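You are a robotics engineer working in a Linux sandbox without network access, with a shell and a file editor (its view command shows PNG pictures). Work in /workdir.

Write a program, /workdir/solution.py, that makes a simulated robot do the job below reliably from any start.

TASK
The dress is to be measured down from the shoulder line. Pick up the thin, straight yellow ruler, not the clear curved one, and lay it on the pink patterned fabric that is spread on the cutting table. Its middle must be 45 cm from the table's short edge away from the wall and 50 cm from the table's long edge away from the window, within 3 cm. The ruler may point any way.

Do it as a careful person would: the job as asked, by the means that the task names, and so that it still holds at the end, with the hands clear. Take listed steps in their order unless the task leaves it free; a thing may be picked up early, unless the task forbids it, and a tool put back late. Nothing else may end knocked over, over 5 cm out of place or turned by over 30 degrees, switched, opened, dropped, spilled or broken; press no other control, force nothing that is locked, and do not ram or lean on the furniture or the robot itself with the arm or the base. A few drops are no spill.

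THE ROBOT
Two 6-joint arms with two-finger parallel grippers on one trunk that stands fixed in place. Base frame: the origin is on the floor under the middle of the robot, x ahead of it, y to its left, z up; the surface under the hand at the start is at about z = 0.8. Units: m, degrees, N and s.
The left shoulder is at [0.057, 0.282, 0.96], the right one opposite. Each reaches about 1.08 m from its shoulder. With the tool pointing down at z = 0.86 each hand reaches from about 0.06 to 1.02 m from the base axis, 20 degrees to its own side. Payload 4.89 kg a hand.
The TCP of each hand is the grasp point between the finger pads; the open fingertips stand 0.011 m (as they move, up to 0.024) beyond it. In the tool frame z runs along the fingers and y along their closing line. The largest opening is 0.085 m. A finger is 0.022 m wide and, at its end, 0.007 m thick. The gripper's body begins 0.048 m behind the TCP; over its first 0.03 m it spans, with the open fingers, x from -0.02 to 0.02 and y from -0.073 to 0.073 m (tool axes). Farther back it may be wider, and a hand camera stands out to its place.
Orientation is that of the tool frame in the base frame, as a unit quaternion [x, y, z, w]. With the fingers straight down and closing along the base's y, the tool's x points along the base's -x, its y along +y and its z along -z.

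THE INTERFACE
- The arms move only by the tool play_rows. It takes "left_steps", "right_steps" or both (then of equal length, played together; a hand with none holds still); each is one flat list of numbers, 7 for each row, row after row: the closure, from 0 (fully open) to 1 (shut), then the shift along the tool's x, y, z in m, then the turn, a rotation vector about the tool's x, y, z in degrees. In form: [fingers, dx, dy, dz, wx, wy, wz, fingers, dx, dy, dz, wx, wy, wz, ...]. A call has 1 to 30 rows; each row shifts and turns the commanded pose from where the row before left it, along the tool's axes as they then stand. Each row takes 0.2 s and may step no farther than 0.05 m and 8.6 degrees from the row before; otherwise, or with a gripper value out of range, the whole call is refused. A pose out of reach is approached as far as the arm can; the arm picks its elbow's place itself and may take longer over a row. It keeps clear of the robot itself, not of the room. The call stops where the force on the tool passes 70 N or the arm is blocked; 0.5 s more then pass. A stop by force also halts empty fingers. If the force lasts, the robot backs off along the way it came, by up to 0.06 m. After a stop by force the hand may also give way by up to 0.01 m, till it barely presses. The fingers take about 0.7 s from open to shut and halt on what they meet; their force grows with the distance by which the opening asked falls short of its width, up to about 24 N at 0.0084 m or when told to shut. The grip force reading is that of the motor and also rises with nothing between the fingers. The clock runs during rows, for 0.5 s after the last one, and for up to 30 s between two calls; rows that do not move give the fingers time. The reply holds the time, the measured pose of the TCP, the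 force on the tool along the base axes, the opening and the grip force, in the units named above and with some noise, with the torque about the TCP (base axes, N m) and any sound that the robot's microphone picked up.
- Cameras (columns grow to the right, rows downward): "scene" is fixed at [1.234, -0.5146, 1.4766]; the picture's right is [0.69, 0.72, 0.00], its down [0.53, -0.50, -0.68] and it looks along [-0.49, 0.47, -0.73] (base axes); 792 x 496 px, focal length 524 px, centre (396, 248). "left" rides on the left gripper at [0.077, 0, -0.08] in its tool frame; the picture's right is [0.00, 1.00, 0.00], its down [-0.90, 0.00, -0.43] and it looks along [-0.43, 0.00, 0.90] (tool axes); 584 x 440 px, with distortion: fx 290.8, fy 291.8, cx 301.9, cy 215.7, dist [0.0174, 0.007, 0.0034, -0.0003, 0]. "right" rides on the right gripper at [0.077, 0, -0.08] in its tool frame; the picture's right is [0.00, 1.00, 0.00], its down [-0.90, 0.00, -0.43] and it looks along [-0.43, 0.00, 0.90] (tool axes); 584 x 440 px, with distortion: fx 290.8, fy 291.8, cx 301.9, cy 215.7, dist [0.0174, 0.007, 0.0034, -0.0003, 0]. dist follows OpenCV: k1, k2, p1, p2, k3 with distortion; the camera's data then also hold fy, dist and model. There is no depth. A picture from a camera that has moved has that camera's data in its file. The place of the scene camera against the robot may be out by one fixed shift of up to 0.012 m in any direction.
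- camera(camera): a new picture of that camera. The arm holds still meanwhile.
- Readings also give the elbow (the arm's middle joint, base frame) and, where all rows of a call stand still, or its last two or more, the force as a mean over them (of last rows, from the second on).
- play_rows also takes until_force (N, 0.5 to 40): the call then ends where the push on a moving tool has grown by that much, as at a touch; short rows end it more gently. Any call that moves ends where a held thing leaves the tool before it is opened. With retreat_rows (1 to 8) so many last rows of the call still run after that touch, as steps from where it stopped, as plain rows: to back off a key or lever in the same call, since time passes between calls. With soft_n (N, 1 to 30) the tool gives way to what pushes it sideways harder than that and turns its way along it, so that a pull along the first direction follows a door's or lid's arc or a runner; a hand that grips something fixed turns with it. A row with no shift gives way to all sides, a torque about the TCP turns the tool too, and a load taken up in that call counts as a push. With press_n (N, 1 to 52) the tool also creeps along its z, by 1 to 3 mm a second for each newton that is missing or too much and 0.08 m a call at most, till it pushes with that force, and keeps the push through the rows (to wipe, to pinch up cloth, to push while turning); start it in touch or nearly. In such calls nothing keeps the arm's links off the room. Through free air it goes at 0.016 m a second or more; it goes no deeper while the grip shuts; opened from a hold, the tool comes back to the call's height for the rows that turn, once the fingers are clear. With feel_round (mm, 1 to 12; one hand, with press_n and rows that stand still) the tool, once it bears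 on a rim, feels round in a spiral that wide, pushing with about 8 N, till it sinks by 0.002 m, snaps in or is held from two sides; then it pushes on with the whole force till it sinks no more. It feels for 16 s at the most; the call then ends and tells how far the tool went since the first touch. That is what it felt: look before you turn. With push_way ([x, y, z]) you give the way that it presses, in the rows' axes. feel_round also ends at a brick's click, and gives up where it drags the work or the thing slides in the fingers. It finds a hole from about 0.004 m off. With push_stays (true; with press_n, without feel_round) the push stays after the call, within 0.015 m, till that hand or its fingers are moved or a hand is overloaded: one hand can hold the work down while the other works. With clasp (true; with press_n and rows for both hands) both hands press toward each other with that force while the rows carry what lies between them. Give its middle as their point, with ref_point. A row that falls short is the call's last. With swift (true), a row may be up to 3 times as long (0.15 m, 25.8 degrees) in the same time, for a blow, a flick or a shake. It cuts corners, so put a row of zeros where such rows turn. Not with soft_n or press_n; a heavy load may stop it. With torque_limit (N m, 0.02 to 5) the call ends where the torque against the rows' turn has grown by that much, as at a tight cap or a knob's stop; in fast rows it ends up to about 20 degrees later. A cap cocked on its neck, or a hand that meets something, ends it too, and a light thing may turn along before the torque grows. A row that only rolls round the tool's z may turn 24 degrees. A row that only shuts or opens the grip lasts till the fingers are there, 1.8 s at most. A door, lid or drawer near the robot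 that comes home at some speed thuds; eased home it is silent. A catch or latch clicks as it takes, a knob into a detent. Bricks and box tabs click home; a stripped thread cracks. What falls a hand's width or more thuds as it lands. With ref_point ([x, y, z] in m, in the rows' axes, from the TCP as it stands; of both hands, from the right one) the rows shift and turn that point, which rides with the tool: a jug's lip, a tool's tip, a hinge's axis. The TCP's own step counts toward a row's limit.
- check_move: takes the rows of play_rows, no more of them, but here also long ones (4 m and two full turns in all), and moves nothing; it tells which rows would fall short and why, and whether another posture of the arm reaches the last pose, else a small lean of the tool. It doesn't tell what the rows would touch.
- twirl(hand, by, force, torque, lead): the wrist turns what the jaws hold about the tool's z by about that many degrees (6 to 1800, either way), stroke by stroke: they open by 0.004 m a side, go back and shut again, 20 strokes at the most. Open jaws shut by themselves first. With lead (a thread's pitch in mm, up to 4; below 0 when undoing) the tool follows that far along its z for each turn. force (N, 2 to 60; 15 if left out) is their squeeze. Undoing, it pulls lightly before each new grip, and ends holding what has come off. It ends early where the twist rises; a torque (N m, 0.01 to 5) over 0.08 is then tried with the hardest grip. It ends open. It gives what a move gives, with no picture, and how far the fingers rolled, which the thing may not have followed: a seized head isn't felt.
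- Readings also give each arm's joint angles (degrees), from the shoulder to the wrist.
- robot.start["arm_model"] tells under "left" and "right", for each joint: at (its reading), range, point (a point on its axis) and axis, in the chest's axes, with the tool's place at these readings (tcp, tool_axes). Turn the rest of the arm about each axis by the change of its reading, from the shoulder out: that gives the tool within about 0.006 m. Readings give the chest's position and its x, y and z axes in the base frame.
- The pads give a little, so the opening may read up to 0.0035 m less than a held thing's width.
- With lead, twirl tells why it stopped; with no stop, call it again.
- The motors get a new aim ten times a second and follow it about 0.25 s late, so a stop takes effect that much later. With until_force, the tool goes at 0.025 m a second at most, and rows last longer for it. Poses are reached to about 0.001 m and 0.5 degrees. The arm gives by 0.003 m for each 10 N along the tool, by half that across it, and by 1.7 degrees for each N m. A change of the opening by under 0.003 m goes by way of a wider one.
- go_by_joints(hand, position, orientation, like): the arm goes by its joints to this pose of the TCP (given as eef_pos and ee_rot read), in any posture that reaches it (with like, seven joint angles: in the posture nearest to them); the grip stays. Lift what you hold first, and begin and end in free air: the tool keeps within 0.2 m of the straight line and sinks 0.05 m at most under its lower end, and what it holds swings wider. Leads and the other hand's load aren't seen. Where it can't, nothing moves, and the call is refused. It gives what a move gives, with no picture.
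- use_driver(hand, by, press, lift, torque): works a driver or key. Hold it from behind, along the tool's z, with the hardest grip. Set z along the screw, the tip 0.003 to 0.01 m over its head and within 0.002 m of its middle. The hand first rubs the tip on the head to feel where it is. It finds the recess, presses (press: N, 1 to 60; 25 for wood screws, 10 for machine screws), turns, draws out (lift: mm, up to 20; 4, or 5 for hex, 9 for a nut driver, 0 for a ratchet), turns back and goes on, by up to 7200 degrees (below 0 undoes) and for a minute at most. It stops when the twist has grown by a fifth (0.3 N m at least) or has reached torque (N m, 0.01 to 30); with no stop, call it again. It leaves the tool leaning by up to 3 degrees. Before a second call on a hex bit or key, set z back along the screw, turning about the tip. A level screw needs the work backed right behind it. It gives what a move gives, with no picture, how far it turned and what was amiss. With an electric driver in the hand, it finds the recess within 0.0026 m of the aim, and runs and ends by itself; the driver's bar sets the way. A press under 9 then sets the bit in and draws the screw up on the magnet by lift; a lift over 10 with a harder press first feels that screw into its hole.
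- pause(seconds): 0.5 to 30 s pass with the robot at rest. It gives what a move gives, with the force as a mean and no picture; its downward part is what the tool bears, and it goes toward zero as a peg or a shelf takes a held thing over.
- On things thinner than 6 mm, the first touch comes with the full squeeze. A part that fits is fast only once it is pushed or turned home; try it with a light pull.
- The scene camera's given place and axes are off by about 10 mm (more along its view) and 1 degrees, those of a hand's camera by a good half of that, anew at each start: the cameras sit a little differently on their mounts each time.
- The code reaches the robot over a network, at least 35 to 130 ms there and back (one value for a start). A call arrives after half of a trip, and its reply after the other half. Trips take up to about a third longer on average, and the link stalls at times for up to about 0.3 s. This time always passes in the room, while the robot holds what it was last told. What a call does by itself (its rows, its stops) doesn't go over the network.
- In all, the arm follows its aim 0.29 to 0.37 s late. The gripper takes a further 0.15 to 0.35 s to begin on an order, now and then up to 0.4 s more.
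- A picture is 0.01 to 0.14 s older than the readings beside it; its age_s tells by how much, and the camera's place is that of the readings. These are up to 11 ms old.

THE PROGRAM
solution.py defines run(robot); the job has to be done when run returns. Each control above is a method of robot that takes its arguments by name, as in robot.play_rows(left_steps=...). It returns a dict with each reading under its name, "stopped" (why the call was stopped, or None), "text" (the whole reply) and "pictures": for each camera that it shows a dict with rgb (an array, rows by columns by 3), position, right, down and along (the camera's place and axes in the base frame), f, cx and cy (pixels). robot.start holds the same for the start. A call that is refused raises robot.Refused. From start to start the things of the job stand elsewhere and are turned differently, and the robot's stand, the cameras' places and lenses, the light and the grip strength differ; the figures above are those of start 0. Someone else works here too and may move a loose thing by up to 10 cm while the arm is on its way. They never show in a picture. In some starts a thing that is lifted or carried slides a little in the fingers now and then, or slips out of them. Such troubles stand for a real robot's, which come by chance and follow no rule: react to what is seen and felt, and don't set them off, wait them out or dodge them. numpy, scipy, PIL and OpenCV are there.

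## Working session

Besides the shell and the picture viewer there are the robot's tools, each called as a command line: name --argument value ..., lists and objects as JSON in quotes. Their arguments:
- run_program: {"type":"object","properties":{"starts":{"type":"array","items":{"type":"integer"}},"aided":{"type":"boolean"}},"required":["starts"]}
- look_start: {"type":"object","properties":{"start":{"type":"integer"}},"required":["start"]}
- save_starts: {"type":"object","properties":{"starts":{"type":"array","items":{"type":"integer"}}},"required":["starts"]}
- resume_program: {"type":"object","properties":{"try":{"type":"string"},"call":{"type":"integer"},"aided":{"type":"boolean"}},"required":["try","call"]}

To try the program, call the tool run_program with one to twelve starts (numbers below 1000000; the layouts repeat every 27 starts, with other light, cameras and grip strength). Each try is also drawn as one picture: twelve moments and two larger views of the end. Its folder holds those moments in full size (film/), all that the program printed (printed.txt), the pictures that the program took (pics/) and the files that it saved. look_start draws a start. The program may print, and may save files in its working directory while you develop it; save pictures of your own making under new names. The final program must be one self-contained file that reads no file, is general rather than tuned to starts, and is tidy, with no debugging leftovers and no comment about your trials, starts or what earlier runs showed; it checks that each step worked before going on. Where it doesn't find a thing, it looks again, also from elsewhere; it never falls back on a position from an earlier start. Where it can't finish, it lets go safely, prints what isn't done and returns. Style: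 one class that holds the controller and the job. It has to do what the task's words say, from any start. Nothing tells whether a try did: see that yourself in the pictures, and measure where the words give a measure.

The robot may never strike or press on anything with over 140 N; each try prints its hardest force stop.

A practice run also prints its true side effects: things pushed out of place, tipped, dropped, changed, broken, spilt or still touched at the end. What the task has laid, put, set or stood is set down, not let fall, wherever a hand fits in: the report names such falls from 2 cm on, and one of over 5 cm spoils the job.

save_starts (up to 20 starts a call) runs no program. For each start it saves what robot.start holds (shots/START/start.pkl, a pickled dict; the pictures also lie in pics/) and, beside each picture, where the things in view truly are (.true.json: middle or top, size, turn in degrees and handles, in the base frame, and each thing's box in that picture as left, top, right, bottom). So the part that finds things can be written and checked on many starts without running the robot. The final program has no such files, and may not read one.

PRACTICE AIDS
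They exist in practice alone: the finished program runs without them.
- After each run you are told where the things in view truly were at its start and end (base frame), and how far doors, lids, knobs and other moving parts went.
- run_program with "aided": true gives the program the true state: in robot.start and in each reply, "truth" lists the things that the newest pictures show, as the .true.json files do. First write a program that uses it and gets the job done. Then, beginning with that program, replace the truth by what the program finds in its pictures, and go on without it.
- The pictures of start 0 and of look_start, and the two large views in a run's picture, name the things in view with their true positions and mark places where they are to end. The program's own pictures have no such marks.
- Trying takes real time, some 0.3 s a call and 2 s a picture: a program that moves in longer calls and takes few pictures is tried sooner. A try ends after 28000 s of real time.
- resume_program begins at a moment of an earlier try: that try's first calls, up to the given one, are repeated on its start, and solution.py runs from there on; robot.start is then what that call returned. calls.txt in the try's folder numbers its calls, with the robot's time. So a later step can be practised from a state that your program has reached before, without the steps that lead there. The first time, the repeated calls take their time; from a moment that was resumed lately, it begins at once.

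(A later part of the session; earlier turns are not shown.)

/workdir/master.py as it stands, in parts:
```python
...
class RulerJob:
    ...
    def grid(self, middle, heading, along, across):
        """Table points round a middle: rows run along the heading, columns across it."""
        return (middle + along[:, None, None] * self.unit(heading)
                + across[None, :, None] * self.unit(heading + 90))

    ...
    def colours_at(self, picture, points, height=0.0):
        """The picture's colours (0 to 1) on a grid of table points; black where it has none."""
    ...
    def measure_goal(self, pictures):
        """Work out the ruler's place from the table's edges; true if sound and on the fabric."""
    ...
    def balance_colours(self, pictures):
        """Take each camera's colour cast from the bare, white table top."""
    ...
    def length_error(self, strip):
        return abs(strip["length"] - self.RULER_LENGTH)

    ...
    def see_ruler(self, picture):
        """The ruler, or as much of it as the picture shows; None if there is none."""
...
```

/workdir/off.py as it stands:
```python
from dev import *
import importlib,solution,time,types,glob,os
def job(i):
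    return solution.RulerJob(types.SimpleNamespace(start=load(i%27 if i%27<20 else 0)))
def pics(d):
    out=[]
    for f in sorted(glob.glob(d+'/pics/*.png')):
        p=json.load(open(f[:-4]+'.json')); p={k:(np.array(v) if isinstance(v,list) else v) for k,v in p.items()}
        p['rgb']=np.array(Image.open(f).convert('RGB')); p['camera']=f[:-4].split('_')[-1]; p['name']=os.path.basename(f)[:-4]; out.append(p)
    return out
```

run_program --starts '[34,36,17,46,12,10]' --aided true

```text
start 34: the program ran to its end; ended at 808 s after 383 calls; force stops 0; side effects: none; picture: runs/010_start34/film.png
truly, at the start (base frame, m): ruler middle [0.757, 0.078, 0.801], turned -45.0 degrees; curved ruler middle [0.643, 0.326, 0.801], turned -52.0 degrees; clothes brush middle [0.378, 0.103, 0.816], turned -33.0 degrees
truly, at the end (base frame, m): ruler middle [0.746, 0.01, 0.801], turned -44.0 degrees; cutting table top [1.143, 0.037, 0.8], turned -45.0 degrees; curved ruler middle [0.643, 0.326, 0.801], turned -52.0 degrees; clothes brush middle [0.378, 0.103, 0.816], turned -33.0 degrees
border [0.8100504 0.0735456] -45.04611248669403
L30 o60 at -34 ok tip 0.8 0.0341 37.3 Fz 2.5 z1 t0  z2 t2 moved 51
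L25 o30 at -3 ok tip 1.1 0.034 37.6 Fz 3.3 z2 t3  z3 t0 moved 25
L30 o0 at 22 ok tip 1.8 0.0341 37.6 Fz 3.2 z3 t0  z3 t0 moved 4
L20 o30 at 20 ok tip 1.4 0.0339 37.8 Fz 2.8 z3 t0  z1 t0 moved 50
L30 o0 at -30 ok tip 1.4 0.0341 33.9 Fz 2.1 z1 t0  z3 t0 moved 58
L15 o60 at 28 ok tip 2.1 0.034 37.7 Fz 2.6 z3 t0  z2 t2 moved 52
L20 o0 at -24 ok tip 1.6 0.0339 34.2 Fz 2.5 z2 t2  z3 t2 moved 25
L30 o60 at 0 ok tip 2.0 0.034 37.8 Fz 3.0 z3 t2  z2 t1 moved 34
L15 o0 at -34 ok tip 1.5 0.0342 37.6 Fz 2.5 z2 t2  z3 t0 moved 52
L20 o0 at 18 ok tip 1.9 0.0339 36.9 Fz 2.3 z3 t0  z1 t0 moved 107
L15 o0 at -90 ok tip 0.8 0.034 37.8 Fz 2.2 z1 t0  z3 t0 moved 110
L20 o30 at 20 ok tip 2.1 0.0341 36.5 Fz 0.2 z3 t0  z3 t0 moved 12
L30 o30 at 9 ok tip 2.1 0.034 37.4 Fz 1.9 z3 t0  z1 t0 moved 98
L20 o0 at -89 ok tip 0.7 0.034 37.5 Fz 2.5 z1 t0  z1 t0 moved 1
L25 o0 at -90 ok tip 0.8 0.034 37.8 Fz 2.3 z1 t0  z3 t0 moved 93
L25 o30 at 4 ok tip 2.2 0.0339 37.7 Fz 3.2 z3 t0  z3 t0 moved 16
L30 o0 at 19 ok tip 1.8 0.0339 37.5 Fz 2.2 z3 t0  z3 t0 moved 17
L20 o30 at 2 ok tip 1.7 0.0339 37.4 Fz 2.1 z3 t0  z3 t0 moved 4
L25 o60 at 5 ok tip 1.8 0.0339 37.5 Fz 2.7 z3 t0  z3 t0 moved 15
L25 o60 at -9 ok tip 1.5 0.0338 37.9 Fz 2.7 z3 t0  z1 t0 moved 78
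L15 o30 at -87 ok tip 0.6 0.0342 37.7 Fz 2.8 z1 t0  z2 t2 moved 50
L15 o30 at -37 ok tip 1.8 0.034 37.0 Fz 2.7 z2 t3  z1 t0 moved 53
L30 o30 at -90 ok tip 0.7 0.0341 38.0 Fz 1.7 z1 t0  z2 t2 moved 65
L25 o30 at -25 ok tip 1.9 0.0342 37.2 Fz 2.1 z3 t2  z3 t0 moved 17
L30 o0 at -8 ok tip 1.7 0.0341 37.3 Fz 2.3 z3 t0  z1 t0 moved 82
L25 o30 at -90 ok tip 0.6 0.034 37.8 Fz 3.0 z1 t0  z2 t2 moved 54
L20 o60 at -36 ok tip 0.7 0.0338 37.5 Fz 3.0 z2 t2  z3 t0 moved 43
L20 o0 at 7 ok tip 1.9 0.034 37.4 Fz 2.4 z3 t0  z1 t0 moved 97

start 36: the program ran to its end; ended at 774 s after 369 calls; force stops 0; side effects: none; picture: runs/010_start36/film.png
truly, at the start (base frame, m): ruler middle [0.812, 0.0, 0.801], turned -45.0 degrees; cutting table top [1.179, 0.002, 0.8], turned -45.0 degrees; curved ruler middle [0.715, 0.327, 0.801], turned -52.0 degrees; clothes brush middle [0.414, 0.067, 0.816], turned -33.0 degrees
truly, at the end (base frame, m): ruler middle [0.866, 0.053, 0.803], turned -47.0 degrees; cutting table top [1.179, 0.002, 0.8], turned -45.0 degrees; curved ruler middle [0.715, 0.327, 0.801], turned -52.0 degrees
border [0.84508389 0.03431006] -45.100701781941495
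L15 o30 at -48 ok tip 0.7 0.0341 21.2 Fz 1.9 z1 t0  z2 t2 moved 80
L20 o30 at 10 ok tip 1.2 0.0344 20.7 Fz 3.5 z3 t2  z1 t0 moved 114
L20 o30 at -90 ok tip 0.8 0.034 21.5 Fz 1.7 z1 t0  z2 t2 moved 87
L20 o60 at -3 ok tip 0.6 0.0341 20.8 Fz 2.3 z2 t2 SLIP z2 t2 moved 2
L20 o0 at -4 ok tip 1.6 0.0338 21.1 Fz 2.3 z2 t2  z1 t0 moved 85
L15 o0 at -89 ok tip 0.7 0.0342 21.3 Fz 2.9 z1 t0  z2 t2 moved 74
L25 o60 at -14 ok tip 2.2 0.034 20.9 Fz 2.6 z2 t3  z3 t0 moved 33
L20 o60 at 18 ok tip 1.9 0.0337 21.0 Fz 2.4 z3 t0  z3 t2 moved 17
L30 o30 at 1 ok tip 1.4 0.0338 20.9 Fz 1.7 z3 t2  z2 t2 moved 26
L20 o0 at -25 ok tip 1.2 0.0341 21.8 Fz 3.5 z2 t3 SLIP z2 t1 moved 28
L15 o60 at -53 ok tip 0.9 0.0341 21.2 Fz 2.5 z2 t1  z3 t0 moved 57
L25 o30 at 5 ok tip 2.0 0.0341 20.8 Fz 2.3 z3 t0  z2 t2 moved 37
L15 o60 at -32 ok tip 1.8 0.0341 20.9 Fz 3.6 z2 t3  z3 t0 moved 40
L30 o60 at 8 ok tip 2.1 0.034 20.6 Fz 2.7 z3 t0 SLIP z3 t0 moved 1
L20 o0 at 9 ok tip 2.0 0.0337 23.1 Fz 3.0 z3 t0  z3 t0 moved 9
L25 o30 at 0 ok tip 2.1 0.0339 21.0 Fz 2.3 z3 t0  z3 t0 moved 3
L25 o60 at 3 ok tip 1.9 0.0342 21.0 Fz 2.8 z3 t0  z3 t2 moved 27
L15 o60 at -24 ok tip 2.0 0.034 21.3 Fz 2.3 z3 t2  z3 t0 moved 25
L15 o30 at 1 ok tip 1.9 0.0339 21.0 Fz 3.1 z3 t0 SLIP z3 t0 moved 2
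L20 o30 at -1 ok tip 2.2 0.0339 22.5 Fz 2.4 z3 t0  z3 t0 moved 22
L20 o60 at 21 ok tip 2.2 0.034 20.4 Fz 2.8 z3 t0  z3 t0 moved 35
L30 o0 at -14 ok tip 2.0 0.0339 21.4 Fz 3.4 z3 t0  z1 t0 moved 76
L30 o60 at -90 ok tip 0.5 0.0341 21.4 Fz 2.1 z1 t0 SLIP z1 t0 moved 2
L20 o0 at -89 ok tip 0.6 0.034 20.6 Fz 3.2 z1 t0 SLIP z3 t0 moved 72
L20 o0 at -17 ok tip 1.9 0.0339 23.3 Fz 2.6 z3 t0  z3 t0 moved 37
L25 o60 at 20 ok tip 2.0 0.0341 20.7 Fz 2.6 z3 t0  z3 t0 moved 28
L30 o30 at -9 ok tip 2.0 0.0341 23.1 Fz 2.9 z3 t0  z1 t0 moved 84
L30 o0 at -93 ok tip 0.6 0.0341 21.0 Fz 3.3 z1 t0  z3 t0 moved 121

start 17: the program ran to its end; ended at 721 s after 356 calls; force stops 0; side effects: none; picture: runs/010_start17/film.png
truly, at the start (base frame, m): ruler middle [0.849, -0.049, 0.801], turned -90.0 degrees; cutting table top [1.085, -0.182, 0.8], turned -90.0 degrees; clothes brush middle [0.59, 0.405, 0.816], turned -78.0 degrees
truly, at the end (base frame, m): ruler middle [0.841, 0.076, 0.802], turned -92.0 degrees; cutting table top [1.085, -0.182, 0.8], turned -90.0 degrees; curved ruler middle [0.986, 0.375, 0.801], turned -97.0 degrees; clothes brush middle [0.59, 0.405, 0.816], turned -78.0 degrees
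border [0.87326502 0.07610221] -90.16488176601075
L20 o30 at -24 ok tip 1.5 0.034 13.8 Fz 2.1 z2 t0  z1 t0 moved 140
L20 o0 at -88 ok tip 0.8 0.0338 14.1 Fz 2.5 z1 t0 SLIP z1 t0 moved 45
L20 o0 at -43 ok tip 0.8 0.0344 14.0 Fz 2.6 z1 t0 SLIP z1 t0 moved 24
L15 o60 at -67 ok tip 0.7 0.034 13.9 Fz 2.8 z1 t0 SLIP z1 t0 moved 1
L25 o0 at -67 ok tip 0.6 0.0339 14.1 Fz 1.9 z1 t0 SLIP z2 t2 moved 58
L25 o0 at -9 ok tip 2.1 0.0342 13.9 Fz 1.9 z2 t2 SLIP z3 t0 moved 31
L20 o30 at 22 ok tip 1.8 0.0342 14.3 Fz 2.4 z3 t0 SLIP z1 t0 moved 70
L15 o30 at -48 ok tip 0.5 0.0335 14.1 Fz 2.8 z1 t0  z3 t2 moved 52
L15 o30 at 4 ok tip 1.7 0.0343 13.8 Fz 2.9 z3 t2  z2 t2 moved 18
L30 o60 at -14 ok tip 1.9 0.0341 14.6 Fz 2.6 z2 t2 SLIP z1 t0 moved 75
L25 o0 at -89 ok tip 0.9 0.0341 14.0 Fz 2.7 z1 t0 SLIP z1 t0 moved 2
L15 o60 at -91 ok tip 0.7 0.0343 13.8 Fz 2.2 z1 t0  z2 t1 moved 55
L20 o0 at -36 ok tip 1.6 0.0341 14.0 Fz 2.5 z2 t1  z3 t0 moved 62
L30 o30 at 26 ok tip 1.9 0.0343 14.1 Fz 2.1 z3 t0  z2 t2 moved 52
L30 o60 at -26 ok tip 0.8 0.0343 13.9 Fz 3.0 z2 t2  z2 t2 moved 10
L20 o0 at -36 ok tip 1.6 0.0337 13.5 Fz 3.0 z2 t2 SLIP z2 t2 moved 2
L20 o0 at -34 ok tip 2.0 0.0342 13.8 Fz 2.3 z2 t2  z2 t2 moved 8
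L20 o30 at -26 ok tip 1.6 0.0337 14.7 Fz 2.3 z2 t2  z3 t0 moved 31
L20 o0 at 5 ok tip 2.1 0.0336 14.2 Fz 2.7 z3 t0  z3 t0 moved 21
L15 o30 at -16 ok tip 1.9 0.0339 14.0 Fz 3.1 z3 t0  z2 t2 moved 14
L20 o60 at -30 ok tip 1.8 0.0338 13.7 Fz 2.4 z3 t2 SLIP z3 t2 moved 1
L20 o0 at -29 ok tip 1.7 0.034 14.0 Fz 3.4 z3 t2 SLIP z3 t0 moved 4
L15 o0 at -25 ok tip 1.3 0.0344 14.1 Fz 2.8 z3 t0  z3 t0 moved 3
L30 o60 at -25 ok tip 1.3 0.0342 14.5 Fz 2.3 z3 t0 SLIP z12 t8 moved 47
L15 o60 at 22 ok tip 2.0 0.0338 15.4 Fz 3.3 z18 t1  z10 t3 moved 31
L30 o0 at -9 ok tip 0.9 0.0345 23.3 Fz 3.2 z10 t3  z12 t4 moved 29
L20 o60 at 20 ok tip 2.5 0.0341 15.9 Fz 2.9 z13 t9  z12 t4 moved 2
L20 o60 at 20 ok tip 2.0 0.0339 14.4 Fz 2.9 z13 t13  z2 t2 moved 52

start 46: the program ran to its end; ended at 757 s after 360 calls; force stops 0; side effects: straight ruler tipped; picture: runs/010_start46/film.png
truly, at the start (base frame, m): ruler middle [0.675, 0.028, 0.801], turned -45.0 degrees; curved ruler middle [0.732, 0.415, 0.801], turned -52.0 degrees; clothes brush middle [0.378, 0.103, 0.816], turned -33.0 degrees
truly, at the end (base frame, m): ruler middle [0.79, 0.052, 0.803], turned -45.0 degrees; curved ruler middle [0.732, 0.415, 0.801], turned -52.0 degrees; clothes brush middle [0.378, 0.103, 0.816], turned -33.0 degrees
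border [0.80698135 0.06934887] -45.23056226978838
L15 o30 at -123 ok tip 0.8 0.0339 19.9 Fz 2.2 z1 t0  z1 t0 moved 72
L20 o30 at -91 ok tip 0.9 0.0341 20.3 Fz 2.7 z2 t0 SLIP z1 t0 moved 2
L20 o0 at -91 ok tip 0.6 0.034 19.3 Fz 3.6 z1 t0 SLIP z1 t0 moved 1
L15 o0 at -90 ok tip 0.7 0.0339 20.6 Fz 2.3 z1 t0 SLIP z1 t0 moved 61
L30 o0 at -29 ok tip 0.7 0.034 20.3 Fz 1.6 z1 t0  z1 t0 moved 62
L30 o0 at -91 ok tip 0.8 0.0339 21.0 Fz 2.6 z1 t0  z2 t1 moved 76
L15 o60 at -15 ok tip 1.6 0.0337 20.2 Fz 2.6 z2 t1  z3 t0 moved 45
L25 o30 at 30 ok tip 2.0 0.0342 20.5 Fz 3.1 z3 t0  z1 t0 moved 120
L20 o60 at -90 ok tip 0.8 0.0341 20.3 Fz 2.5 z1 t0  z2 t2 moved 95
L25 o30 at 5 ok tip 1.4 0.034 20.2 Fz 2.0 z3 t2  z2 t2 moved 30
L15 o0 at -25 ok tip 1.5 0.0338 20.2 Fz 3.0 z2 t2 SLIP z2 t178 moved 8
L25 o60 at -33 ok tip 1.7 0.0341 20.5 Fz 2.7 z2 t178  z3 t180 moved 45
L25 o0 at 11 ok tip 1.2 0.034 20.5 Fz 0.7 z3 t180 SLIP z3 t180 moved 2
L15 o0 at 9 ok tip 1.7 0.0336 19.6 Fz 2.8 z3 t180  z2 t178 moved 24
L25 o30 at -15 ok tip 2.2 0.034 20.2 Fz 1.9 z2 t178  z2 t178 moved 18
L25 o0 at -33 ok tip 1.8 0.034 20.2 Fz 3.2 z2 t178 SLIP z3 t180 moved 37
L20 o30 at 5 ok tip 1.5 0.0338 20.2 Fz 2.3 z3 t180 SLIP z3 t180 moved 3
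L30 o30 at 8 ok tip 1.6 0.0341 22.3 Fz 1.9 z3 t180 SLIP z2 t178 moved 25
L20 o0 at -17 ok tip 2.2 0.0342 20.0 Fz 2.9 z3 t178 SLIP z1 t180 moved 48
L30 o60 at -65 ok tip 0.7 0.034 20.6 Fz 2.2 z1 t180  z3 t180 moved 84
L25 o0 at 19 ok tip 2.0 0.0342 20.2 Fz 1.6 z3 t180  z2 t178 moved 52
L20 o60 at -33 ok tip 1.1 0.0344 20.1 Fz 2.6 z2 t178  z3 t180 moved 46
L20 o30 at 13 ok tip 2.0 0.0342 22.8 Fz 3.0 z3 t180  z3 t180 moved 27
L30 o60 at -14 ok tip 1.6 0.0339 20.3 Fz 2.5 z3 t180 SLIP z3 t180 moved 0
L25 o60 at -14 ok tip 1.9 0.0338 20.0 Fz 2.5 z3 t180  z1 t180 moved 75
L25 o30 at -89 ok tip 0.7 0.0339 19.8 Fz 1.4 z1 t180  z3 t180 moved 93
L20 o0 at 5 ok tip 1.8 0.0341 20.2 Fz 3.0 z3 t180  z1 t180 moved 95
L15 o30 at -90 ok tip 0.6 0.034 20.1 Fz 2.6 z1 t180  z3 t178 moved 66

start 12: the program crashed; ended at 382 s after 187 calls; force stops 0; side effects: straight ruler tipped; picture: runs/010_start12/film.png
truly, at the start (base frame, m): ruler middle [0.912, -0.212, 0.801], turned -45.0 degrees; clothes brush middle [0.414, 0.067, 0.816], turned -33.0 degrees; curved ruler middle [0.766, 0.378, 0.801], turned -52.0 degrees
truly, at the end (base frame, m): 
border [0.84194674 0.03340993] -44.924348240324775
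L30 o60 at -124 ok tip 0.6 0.0337 32.8 Fz 2.0 z2 t0  z1 t0 moved 241
L15 o60 at -36 ok tip 0.5 0.0339 26.8 Fz 2.1 z1 t0  z1 t0 moved 19
L20 o30 at -17 ok tip 1.6 0.0339 25.1 Fz 2.7 z1 t0  z1 t0 moved 16
L15 o60 at -33 ok tip 0.6 0.0339 26.0 Fz 3.4 z1 t0  z2 t2 moved 30
L30 o60 at -2 ok tip 1.8 0.0339 26.0 Fz 2.3 z2 t2  z3 t2 moved 21
L15 o30 at 19 ok tip 0.6 0.034 29.9 Fz 2.5 z3 t2 SLIP z3 t0 moved 2
L25 o0 at 20 ok tip 1.1 0.0339 33.1 Fz 3.1 z3 t0  z3 t0 moved 11
L20 o30 at 30 ok tip 1.5 0.0342 34.4 Fz 2.9 z3 t0 SLIP z2 t179 moved 57
L30 o30 at -26 ok tip 0.9 0.034 26.6 Fz -1.2 z2 t179  z2 t178 moved 25
L25 o30 at -2 ok tip 2.3 0.034 26.4 Fz 3.0 z3 t178  z2 t178 moved 8
L25 o60 at -9 ok tip 1.7 0.0341 26.1 Fz 2.9 z2 t178 SLIP z2 t178 moved 3
L15 o60 at -12 ok tip 2.1 0.0338 25.9 Fz 2.4 z2 t178  z2 t178 moved 20
Traceback (most recent call last):
  File "solution.py", line 784, in run
    print(*out, brief(), "moved %.0f" % (1000 * np.linalg.norm(truth()["centre"][:2] - m)))
                ~~~~~^^
  File "solution.py", line 769, in brief
    def brief(): x = truth(); return "z%.0f t%d" % (x["centre"][2] * 1000 - 800, x["tilt"])
                     ~~~~~^^
  File "solution.py", line 768, in truth
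    return [x for x in j.state["truth"] if x["name"] == "ruler"][0]
           ~~~~~~~~~~~~~~~~~~~~~~~~~~~~~~~~~~~~~~~~~~~~~~~~~~~~~^^^
IndexError: list index out of range

start 10: the program ran to its end; ended at 803 s after 379 calls; force stops 0; side effects: none; picture: runs/010_start10/film.png
truly, at the start (base frame, m): ruler middle [0.885, 0.015, 0.801], turned -45.0 degrees; cutting table top [1.214, 0.037, 0.8], turned -45.0 degrees; clothes brush middle [0.449, 0.103, 0.816], turned -33.0 degrees; curved ruler middle [0.802, 0.413, 0.801], turned -52.0 degrees
truly, at the end (base frame, m): ruler middle [0.852, 0.043, 0.802], turned -45.0 degrees; cutting table top [1.214, 0.037, 0.8], turned -45.0 degrees; curved ruler middle [0.802, 0.413, 0.801], turned -52.0 degrees; clothes brush middle [0.449, 0.103, 0.816], turned -33.0 degrees
border [0.8779309  0.06974047] -45.15307351940146
L15 o0 at -34 NOGRIP tip 3.7 0.0285 0.2 Fz 3.2 z1 t0 z1 t0 moved 67
L30 o30 at -71 ok tip 0.5 0.0341 18.8 Fz 2.3 z1 t0  z2 t2 moved 74
L15 o60 at 2 ok tip 1.1 0.0341 18.1 Fz 2.3 z2 t2  z3 t0 moved 20
L30 o0 at 21 ok tip 0.8 0.0337 18.1 Fz 2.9 z3 t0  z1 t0 moved 59
L25 o0 at -38 ok tip 0.6 0.0338 19.0 Fz 2.5 z1 t0  z1 t0 moved 2
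L25 o0 at -36 ok tip 0.8 0.0338 18.5 Fz 1.1 z1 t0  z2 t2 moved 43
L25 o30 at 7 ok tip 1.9 0.0337 18.2 Fz 2.6 z3 t2  z3 t0 moved 11
L30 o0 at 19 ok tip 2.0 0.034 18.3 Fz 2.4 z3 t0  z2 t2 moved 33
L15 o0 at -14 ok tip 1.1 0.0337 18.7 Fz 3.1 z2 t2  z3 t0 moved 28
L30 o30 at 14 ok tip 1.7 0.0342 18.3 Fz 2.5 z3 t0  z2 t1 moved 46
L20 o30 at -32 ok tip 0.8 0.0339 18.5 Fz 3.4 z2 t1  z1 t0 moved 8
L25 o0 at -40 ok tip 1.4 0.0341 18.4 Fz 2.4 z1 t0  z3 t0 moved 48
L15 o0 at 8 ok tip 1.7 0.0337 18.5 Fz 0.9 z3 t1  z2 t2 moved 26
L15 o0 at -18 ok tip 1.7 0.034 18.8 Fz 1.9 z2 t2  z2 t2 moved 6
L25 o60 at -24 ok tip 1.4 0.0338 18.5 Fz 2.9 z2 t2  z1 t0 moved 67
L15 o60 at -90 ok tip 1.0 0.034 18.9 Fz 2.7 z1 t0  z1 t0 moved 1
L15 o60 at -90 ok tip 0.7 0.0343 18.2 Fz 2.4 z2 t0  z2 t2 moved 56
L30 o30 at -34 ok tip 1.8 0.0339 18.9 Fz 2.9 z2 t2  z1 t0 moved 57
L20 o30 at -91 ok tip 0.6 0.0341 18.7 Fz 2.1 z1 t0  z1 t0 moved 1
L30 o0 at -90 ok tip 0.6 0.0342 18.5 Fz 2.5 z1 t0  z3 t0 moved 112
L15 o60 at 23 ok tip 2.2 0.0341 18.7 Fz 2.9 z3 t0  z3 t0 moved 9
L30 o0 at 14 ok tip 1.6 0.034 19.1 Fz 3.0 z3 t0  z2 t2 moved 51
L15 o30 at -37 ok tip 1.8 0.0339 18.2 Fz 3.2 z2 t3  z1 t0 moved 52
L15 o0 at -90 ok tip 0.7 0.034 19.1 Fz 2.6 z1 t0  z1 t0 moved 1
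L15 o0 at -90 ok tip 0.7 0.034 18.8 Fz 2.6 z1 t0  z3 t0 moved 105
L25 o30 at 15 ok tip 1.8 0.0341 18.4 Fz 3.1 z3 t0  z2 t1 moved 55
L15 o0 at -40 ok tip 2.0 0.034 17.8 Fz 2.9 z2 t2  z3 t0 moved 69
L25 o30 at 29 ok tip 2.1 0.0337 18.1 Fz 2.9 z3 t0  z2 t2 moved 66
```

View /workdir/runs/010_start12/film.png

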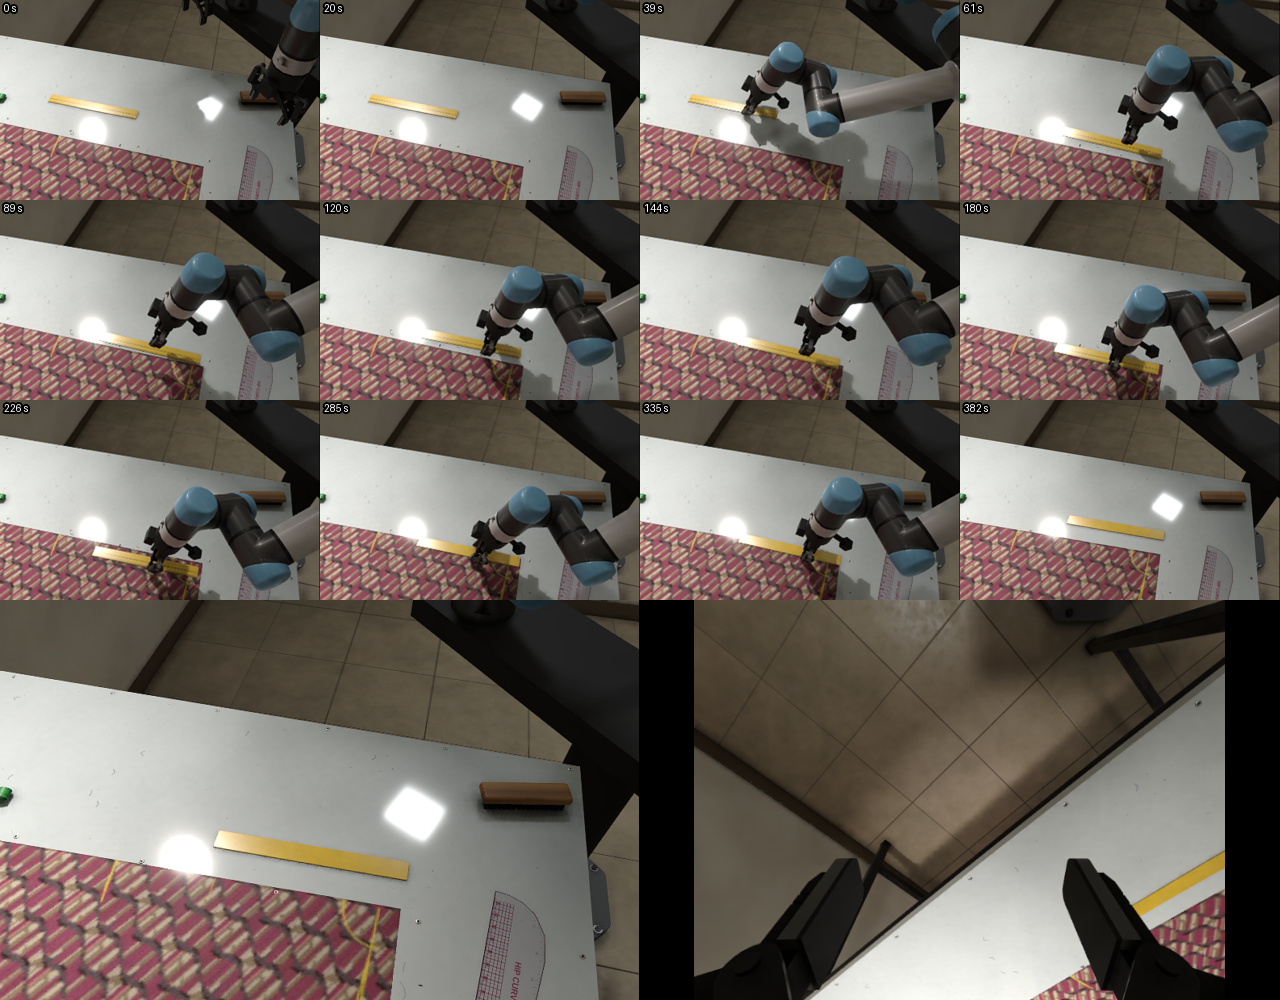

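View /workdir/runs/010_start17/film.png

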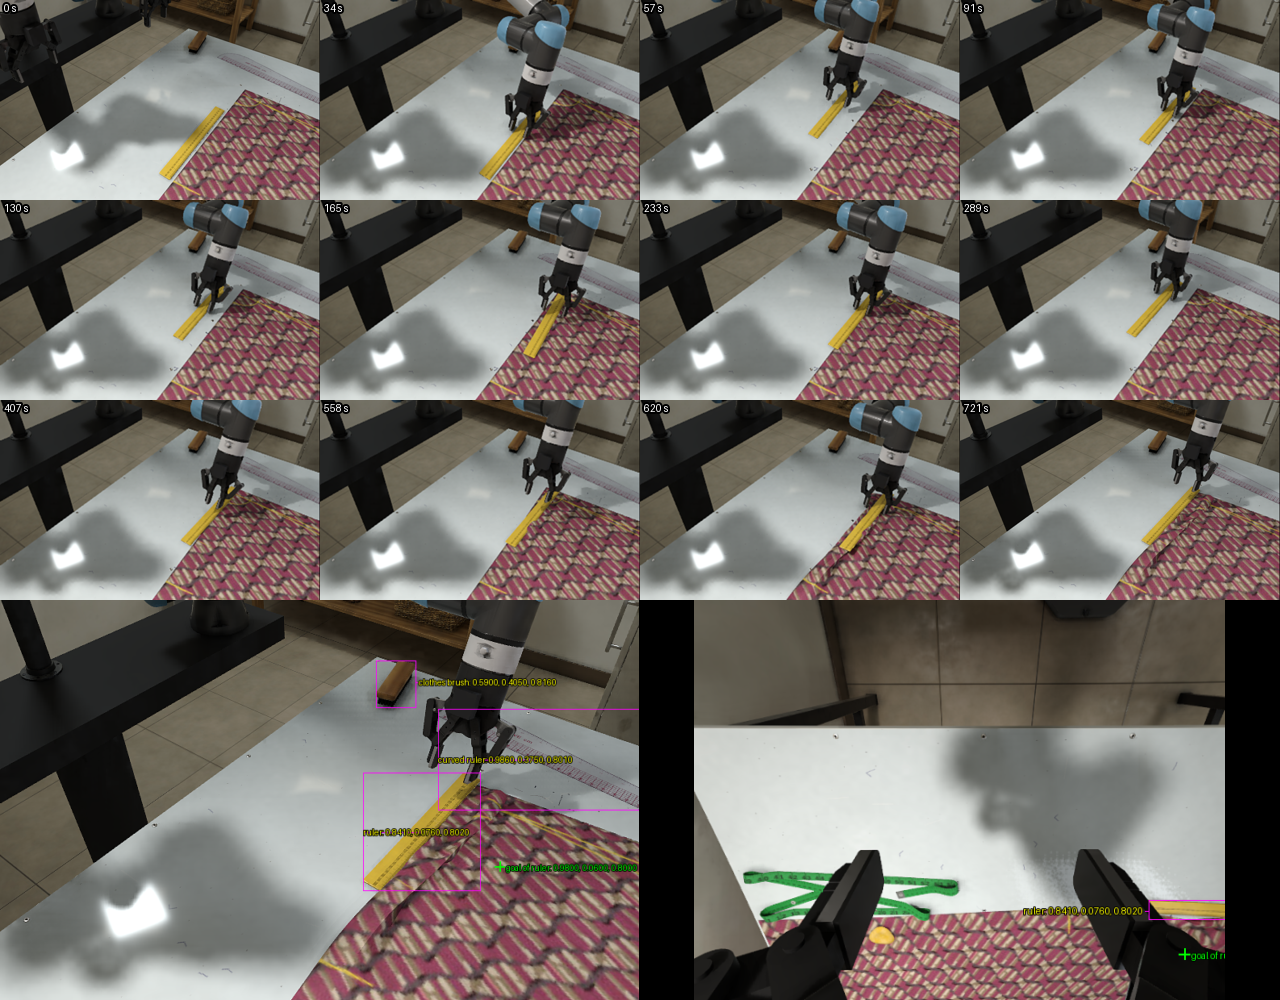

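```bash
cd /workdir; tail -22 runs/010_start12/log.txt | cut -c1-220; echo; awk '$1>585 && $1<640' runs/010_start17/log.txt | cut -c1-220
```

```text
333.3 left 6 [0.7929, 0.0653, 0.8269] tip 0.8023 roll -0.0 F [-0.2, 0.6, -0.4] gap 0.0388 0.1 elb 74.4  
334.8 left 20 [0.7945, 0.0657, 0.8263] tip 0.8017 roll 0.1 F [1.0, -0.5, 0.9] gap 0.0388 0.1 elb 74.1 stopped in row 5 (left hand): the force on the tool changed by as much as w 
337.4 left 6 [0.7937, 0.0657, 0.8267] tip 0.8021 roll 0.3 F [0.2, -0.1, 2.4] gap 0.0338 25.9 elb 74.3  
338.7 left 3 [0.7932, 0.0659, 0.8603] tip 0.8357 roll 0.1 F [-0.2, -0.1, 0.3] gap 0.0338 26.2 elb 73.3  
339.8 left 2 [0.779, 0.0478, 0.8605] tip 0.8359 roll -0.2 F [0.2, -0.6, 0.6] gap 0.0338 25.7 elb 74.7  
341.5 left 5 [0.7804, 0.0506, 0.8377] tip 0.8131 roll -0.2 F [-0.4, -0.3, -1.0] gap 0.0338 25.9 elb 75.4  
345.2 left 30 [0.7813, 0.0502, 0.8264] tip 0.8018 roll 0.3 F [0.6, 0.5, 0.6] gap 0.0338 26.2 elb 75.6 stopped in row 16 (left hand): the force on the tool changed by as much as  
347.5 left 6 [0.7813, 0.0502, 0.8264] tip 0.8018 roll 0.3 F [-0.4, -0.2, -0.3] gap 0.0535 0.1 elb 75.6  
349.4 left 6 [0.7804, 0.0496, 0.8925] tip 0.8679 roll 0.3 F [-0.7, 0.1, 0.0] gap 0.0535 0.2 elb 73.1  
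350.8 left 3 [0.8227, 0.0059, 0.8929] tip 0.8683 roll -0.3 F [-0.8, 0.4, -0.1] gap 0.0535 0.1 elb 58.0  
353.9 left 12 [0.8232, 0.0078, 0.8375] tip 0.8129 roll 0.2 F [-0.5, -0.1, 0.1] gap 0.0535 0.1 elb 61.0  
358.0 left 30 [0.8224, 0.0057, 0.8237] tip 0.7991 roll 0.3 F [0.6, -1.4, 1.1] gap 0.0535 0.2 elb 61.6 stopped in row 17 (left hand): the force on the tool changed by as much as  
359.5 left 1 [0.8228, 0.0062, 0.8256] tip 0.8010 roll 0.3 F [0.3, -0.5, 0.5] gap 0.0387 0.2 elb 61.5  
361.5 left 6 [0.8228, 0.0062, 0.8256] tip 0.8010 roll 0.3 F [0.3, -1.0, -0.2] gap 0.0387 0.1 elb 61.5  
362.9 left 18 [0.8231, 0.0064, 0.8251] tip 0.8005 roll 0.3 F [0.3, 0.0, 0.6] gap 0.0387 0.5 elb 61.5 stopped in row 4 (left hand): the force on the tool changed by as much as w 
365.2 left 6 [0.8232, 0.0066, 0.8256] tip 0.8010 roll 0.4 F [1.5, 0.2, 2.4] gap 0.0337 34.3 elb 61.6  
366.5 left 3 [0.8226, 0.0067, 0.8588] tip 0.8342 roll 0.4 F [1.1, 0.2, -1.2] gap 0.0337 33.9 elb 60.4  
368.1 left 4 [0.7823, -0.0336, 0.8623] tip 0.8377 roll -0.2 F [-0.6, -0.3, -0.2] gap 0.0337 34.1 elb 64.0  
369.8 left 5 [0.7811, -0.0343, 0.8376] tip 0.8130 roll -0.2 F [-0.3, 1.1, -0.4] gap 0.0337 34.1 elb 65.2  
373.2 left 30 [0.7813, -0.0339, 0.8255] tip 0.8009 roll 0.1 F [0.7, -0.3, 1.8] gap 0.0337 33.9 elb 65.7 stopped in row 14 (left hand): the force on the tool changed by as much as  
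375.5 left 6 [0.7812, -0.0339, 0.8255] tip 0.8009 roll 0.1 F [0.3, -1.5, -0.2] gap 0.0542 0.0 elb 65.6  
377.4 left 6 [0.7813, -0.0354, 0.8928] tip 0.8682 roll 0.0 F [-1.1, 0.2, 0.0] gap 0.0542 0.0 elb 62.6  

586.1 left 3 [0.8466, 0.1357, 0.8955] tip 0.8705 roll 0.3 F [0.7, 0.2, 0.9] gap 0.0547 0.0 elb 60.3  
589.1 left 12 [0.8454, 0.1368, 0.8383] tip 0.8133 roll -0.4 F [0.3, 0.1, -0.2] gap 0.054 0.1 elb 63.0  
593.1 left 30 [0.8445, 0.1379, 0.8244] tip 0.7994 roll 0.2 F [0.2, -0.5, 1.1] gap 0.0544 0.1 elb 64.1 stopped in row 17 (left hand): the force on the tool changed by as much as  
594.5 left 1 [0.845, 0.1371, 0.8273] tip 0.8023 roll 0.1 F [0.1, 0.7, 0.8] gap 0.0392 0.1 elb 63.9  
596.4 left 6 [0.845, 0.1371, 0.8274] tip 0.8024 roll 0.1 F [-0.6, -0.7, -0.5] gap 0.0392 0.1 elb 63.9  
597.9 left 19 [0.8451, 0.1373, 0.8258] tip 0.8008 roll 0.1 F [-0.1, 0.5, 1.7] gap 0.0392 0.2 elb 63.9 stopped in row 5 (left hand): the force on the tool changed by as much as w 
600.1 left 6 [0.8451, 0.1373, 0.8263] tip 0.8013 roll 0.0 F [-0.4, -0.1, 2.3] gap 0.0342 14.5 elb 63.8  
601.4 left 3 [0.8457, 0.1378, 0.8612] tip 0.8362 roll 0.1 F [0.3, -0.2, -0.9] gap 0.0342 13.9 elb 62.5  
602.8 left 4 [0.8908, 0.1374, 0.8612] tip 0.8362 roll -0.1 F [-0.1, 0.6, -0.3] gap 0.0342 14.1 elb 48.5  
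604.4 left 5 [0.8927, 0.1381, 0.8402] tip 0.8152 roll -0.1 F [0.2, -0.3, 1.6] gap 0.0342 14.5 elb 48.9  
606.3 left 30 [0.8933, 0.1377, 0.8368] tip 0.8118 roll -0.1 F [-0.4, -0.2, -0.6] gap 0.0342 14.2 elb 48.7 stopped in row 6 (left hand): the force on the tool changed by as much as w 
608.7 left 6 [0.8927, 0.1371, 0.837] tip 0.8120 roll -0.1 F [-0.3, 0.2, -0.4] gap 0.0539 0.1 elb 48.9  
610.3 left 5 [0.8936, 0.137, 0.8942] tip 0.8692 roll -0.1 F [0.7, -0.3, -1.2] gap 0.0543 0.0 elb 45.6  
612.4 left 3 [0.8904, 0.1307, 0.8918] tip 0.8672 roll -0.1 F [0.0, -0.4, 0.7] gap 0.0543 0.1 elb 40.5  
616.1 left 11 [0.892, 0.1302, 0.8393] tip 0.8148 roll 0.0 F [0.4, -0.2, 0.0] gap 0.0543 0.0 elb 43.4  
620.2 left 30 [0.8911, 0.1305, 0.8232] tip 0.7986 roll 0.2 F [0.9, -0.1, 0.1] gap 0.0543 0.5 elb 45.0 stopped in row 18 (left hand): the force on the tool changed by as much as  
621.6 left 1 [0.8911, 0.1306, 0.8261] tip 0.8015 roll 0.2 F [0.4, -0.6, 0.0] gap 0.0378 0.4 elb 44.8  
623.5 left 6 [0.8911, 0.1306, 0.8261] tip 0.8015 roll 0.2 F [0.2, -0.7, 0.6] gap 0.0378 0.3 elb 44.8  
624.7 left 18 [0.892, 0.1312, 0.8261] tip 0.8015 roll 0.2 F [0.3, 0.1, 1.3] gap 0.0378 0.6 elb 44.6 stopped in row 3 (left hand): the force on the tool changed by as much as w 
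627.0 left 6 [0.8923, 0.1313, 0.8266] tip 0.8020 roll 0.4 F [-0.3, 0.7, 3.3] gap 0.0338 15.4 elb 44.7  
628.2 left 3 [0.8915, 0.131, 0.8602] tip 0.8356 roll 0.2 F [0.6, -0.7, -0.7] gap 0.0338 15.8 elb 42.8  
629.4 left 3 [0.8604, 0.132, 0.8625] tip 0.8379 roll -0.3 F [-0.2, 0.8, -0.2] gap 0.0338 15.6 elb 51.6  
631.1 left 5 [0.8602, 0.1302, 0.8387] tip 0.8141 roll 0.4 F [0.0, 0.3, -0.3] gap 0.0338 15.2 elb 53.5  
634.8 left 30 [0.8597, 0.1304, 0.8263] tip 0.8017 roll 0.2 F [0.4, 0.1, 1.2] gap 0.0338 16.0 elb 54.1 stopped in row 16 (left hand): the force on the tool changed by as much as  
637.1 left 6 [0.8597, 0.1305, 0.8263] tip 0.8017 roll 0.2 F [0.9, 0.2, 0.6] gap 0.0534 0.1 elb 54.1  
638.9 left 6 [0.8596, 0.1309, 0.8936] tip 0.8690 roll 0.2 F [-0.1, 0.1, -0.3] gap 0.054 0.0 elb 50.3  
```

```bash
cd /workdir; cp master.py solution.py; cat ev.py; cat > face.py <<'E'
import sys
from off import *
from multiprocessing import Pool
def contrast(j,picture,strip):
    along, across = np.arange(-0.13, 0.13, 0.001), np.linspace(-0.012, 0.012, 49)
    points = j.grid(strip["middle"], strip["heading"], along, across)
    colours = j.colours_at(picture, points, j.RULER_THICKNESS)
    red = colours[...,:2].mean(axis=2)+1e-3
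    profile = np.median(red / red.mean(axis=1, keepdims=True), axis=0)
    rim = np.minimum(np.maximum.accumulate(profile), np.maximum.accumulate(profile[::-1])[::-1])
    return (rim - profile).max()
def one(d):
    i=int(d.split('start')[-1]); j=job(i); P=pics(d)
    if not j.measure_goal(P[:13]): return d,'nogoal'
    j.balance_colours(P[:13]); out=[]
    for p in P[13:]:
        if p['camera']=='scene' or p['position'][2]<1.05: continue
        s=j.see_ruler(p)
        if s and j.length_error(s)<0.01: out.append('%s:%.3f'%(p['name'][:3],contrast(j,p,s)))
    return d,' '.join(out)
if __name__=='__main__':
    D=sorted(sum([glob.glob(f'runs/{a}_*') for a in sys.argv[1:]],[]))
    with Pool(4) as p:
        for r in p.imap(one,D): print(*r)
E
nproc; timeout 550 python3 face.py 004 008 009
```

```text
from off import *
import sys
for d in sorted(sum([glob.glob(f'runs/{k}_start*') for k in sys.argv[1:]],[])):
    i=int(d.split('start')[1]); P=pics(d)
    if len(P)<13 or i%27>=20: continue
    j=job(i); th=things(i%27); c,u,v,g=frame_from_brush(th['clothes brush']); r=np.array(th['ruler']['centre'][:2])
    ok=j.measure_goal(P[:13]); j.balance_colours(P[:13]); e=(j.goal-g)*1000
    fb=[j.inside_fabric(c+a*u+0.39*v)*1000 for a in (0.3,0.5,0.8)]
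    S=[j.see_ruler(p) for p in P[:15]]; full=[np.linalg.norm(s['middle']-r)*1000 for s in S if s and j.length_error(s)<.01]
    wrong=sum(1 for s in S if s and abs((s['middle']-r)@v)>.01)
    hi=[j.see_ruler(p) for p in P[14:] if p['camera']!='scene' and p['position'][2]>1]
    print(d[5:],ok,'du %.1f dv %.1f z %.4f'%(e@u,e@v,j.table_z),'fab',np.round(fb),'seen',sum(map(bool,S)),'full',len(full),'max %.1f'%max(full),'wrong',wrong,[s and int(s['length']*1000) for s in hi])
2
runs/004_start0 022:0.144 039:0.141
runs/004_start1 022:0.128 039:0.126
runs/004_start11 022:0.141 029:0.145 047:0.140
runs/004_start2 022:0.160 041:0.146
runs/004_start3 022:0.151 041:0.123 044:0.123 046:0.136
runs/004_start4 022:0.161 041:0.153
runs/004_start5 022:0.124 039:0.120
runs/004_start6 022:0.137 031:0.145 044:0.146 065:0.143
runs/008_start10 022:0.150 040:0.151
runs/008_start12 022:0.151 037:0.150 053:0.153 067:0.146 085:0.147
runs/008_start14 022:0.164 041:0.148
runs/008_start15 022:0.156 040:0.141
runs/008_start16 022:0.135 029:0.137 045:0.137 060:0.135 078:0.127
runs/008_start17 022:0.153 038:0.133 052:0.003 072:0.005
runs/008_start18 022:0.136 041:0.123
runs/008_start34 022:0.157 040:0.158
runs/008_start36 022:0.151 029:0.146 048:0.151
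runs/008_start38 022:0.132 041:0.127
runs/008_start40 022:0.165 037:0.165 056:0.163
runs/008_start46 022:0.149 037:0.155 050:0.150 064:0.154 078:0.155 093:0.150 110:0.145
runs/009_start17 022:0.135 037:0.130 057:0.134 076:0.134 095:0.132 114:0.135 131:0.133 149:0.133 166:0.131
runs/009_start34 022:0.157 041:0.150 060:0.157 079:0.153 098:0.152 115:0.152 133:0.156 150:0.154 167:0.155 184:0.154 201:0.156 217:0.155 234:0.149 250:0.155 261:0.152 277:0.154 293:0.157 305:0.150 317:0.137 331:0.052 347:0.159 363:0.152
runs/009_start36 022:0.155 042:0.152 061:0.154 080:0.147 099:0.147 116:0.151 134:0.155 150:0.150 167:0.155 184:0.156 295:0.148 308:0.147 319:0.152 346:0.146 352:0.153 368:0.148 384:0.154 396:0.153 412:0.153 436:0.017 449:0.026 462:0.024 475:0.023 488:0.032 501:0.023 514:0.020 527:0.025 540:0.027
```

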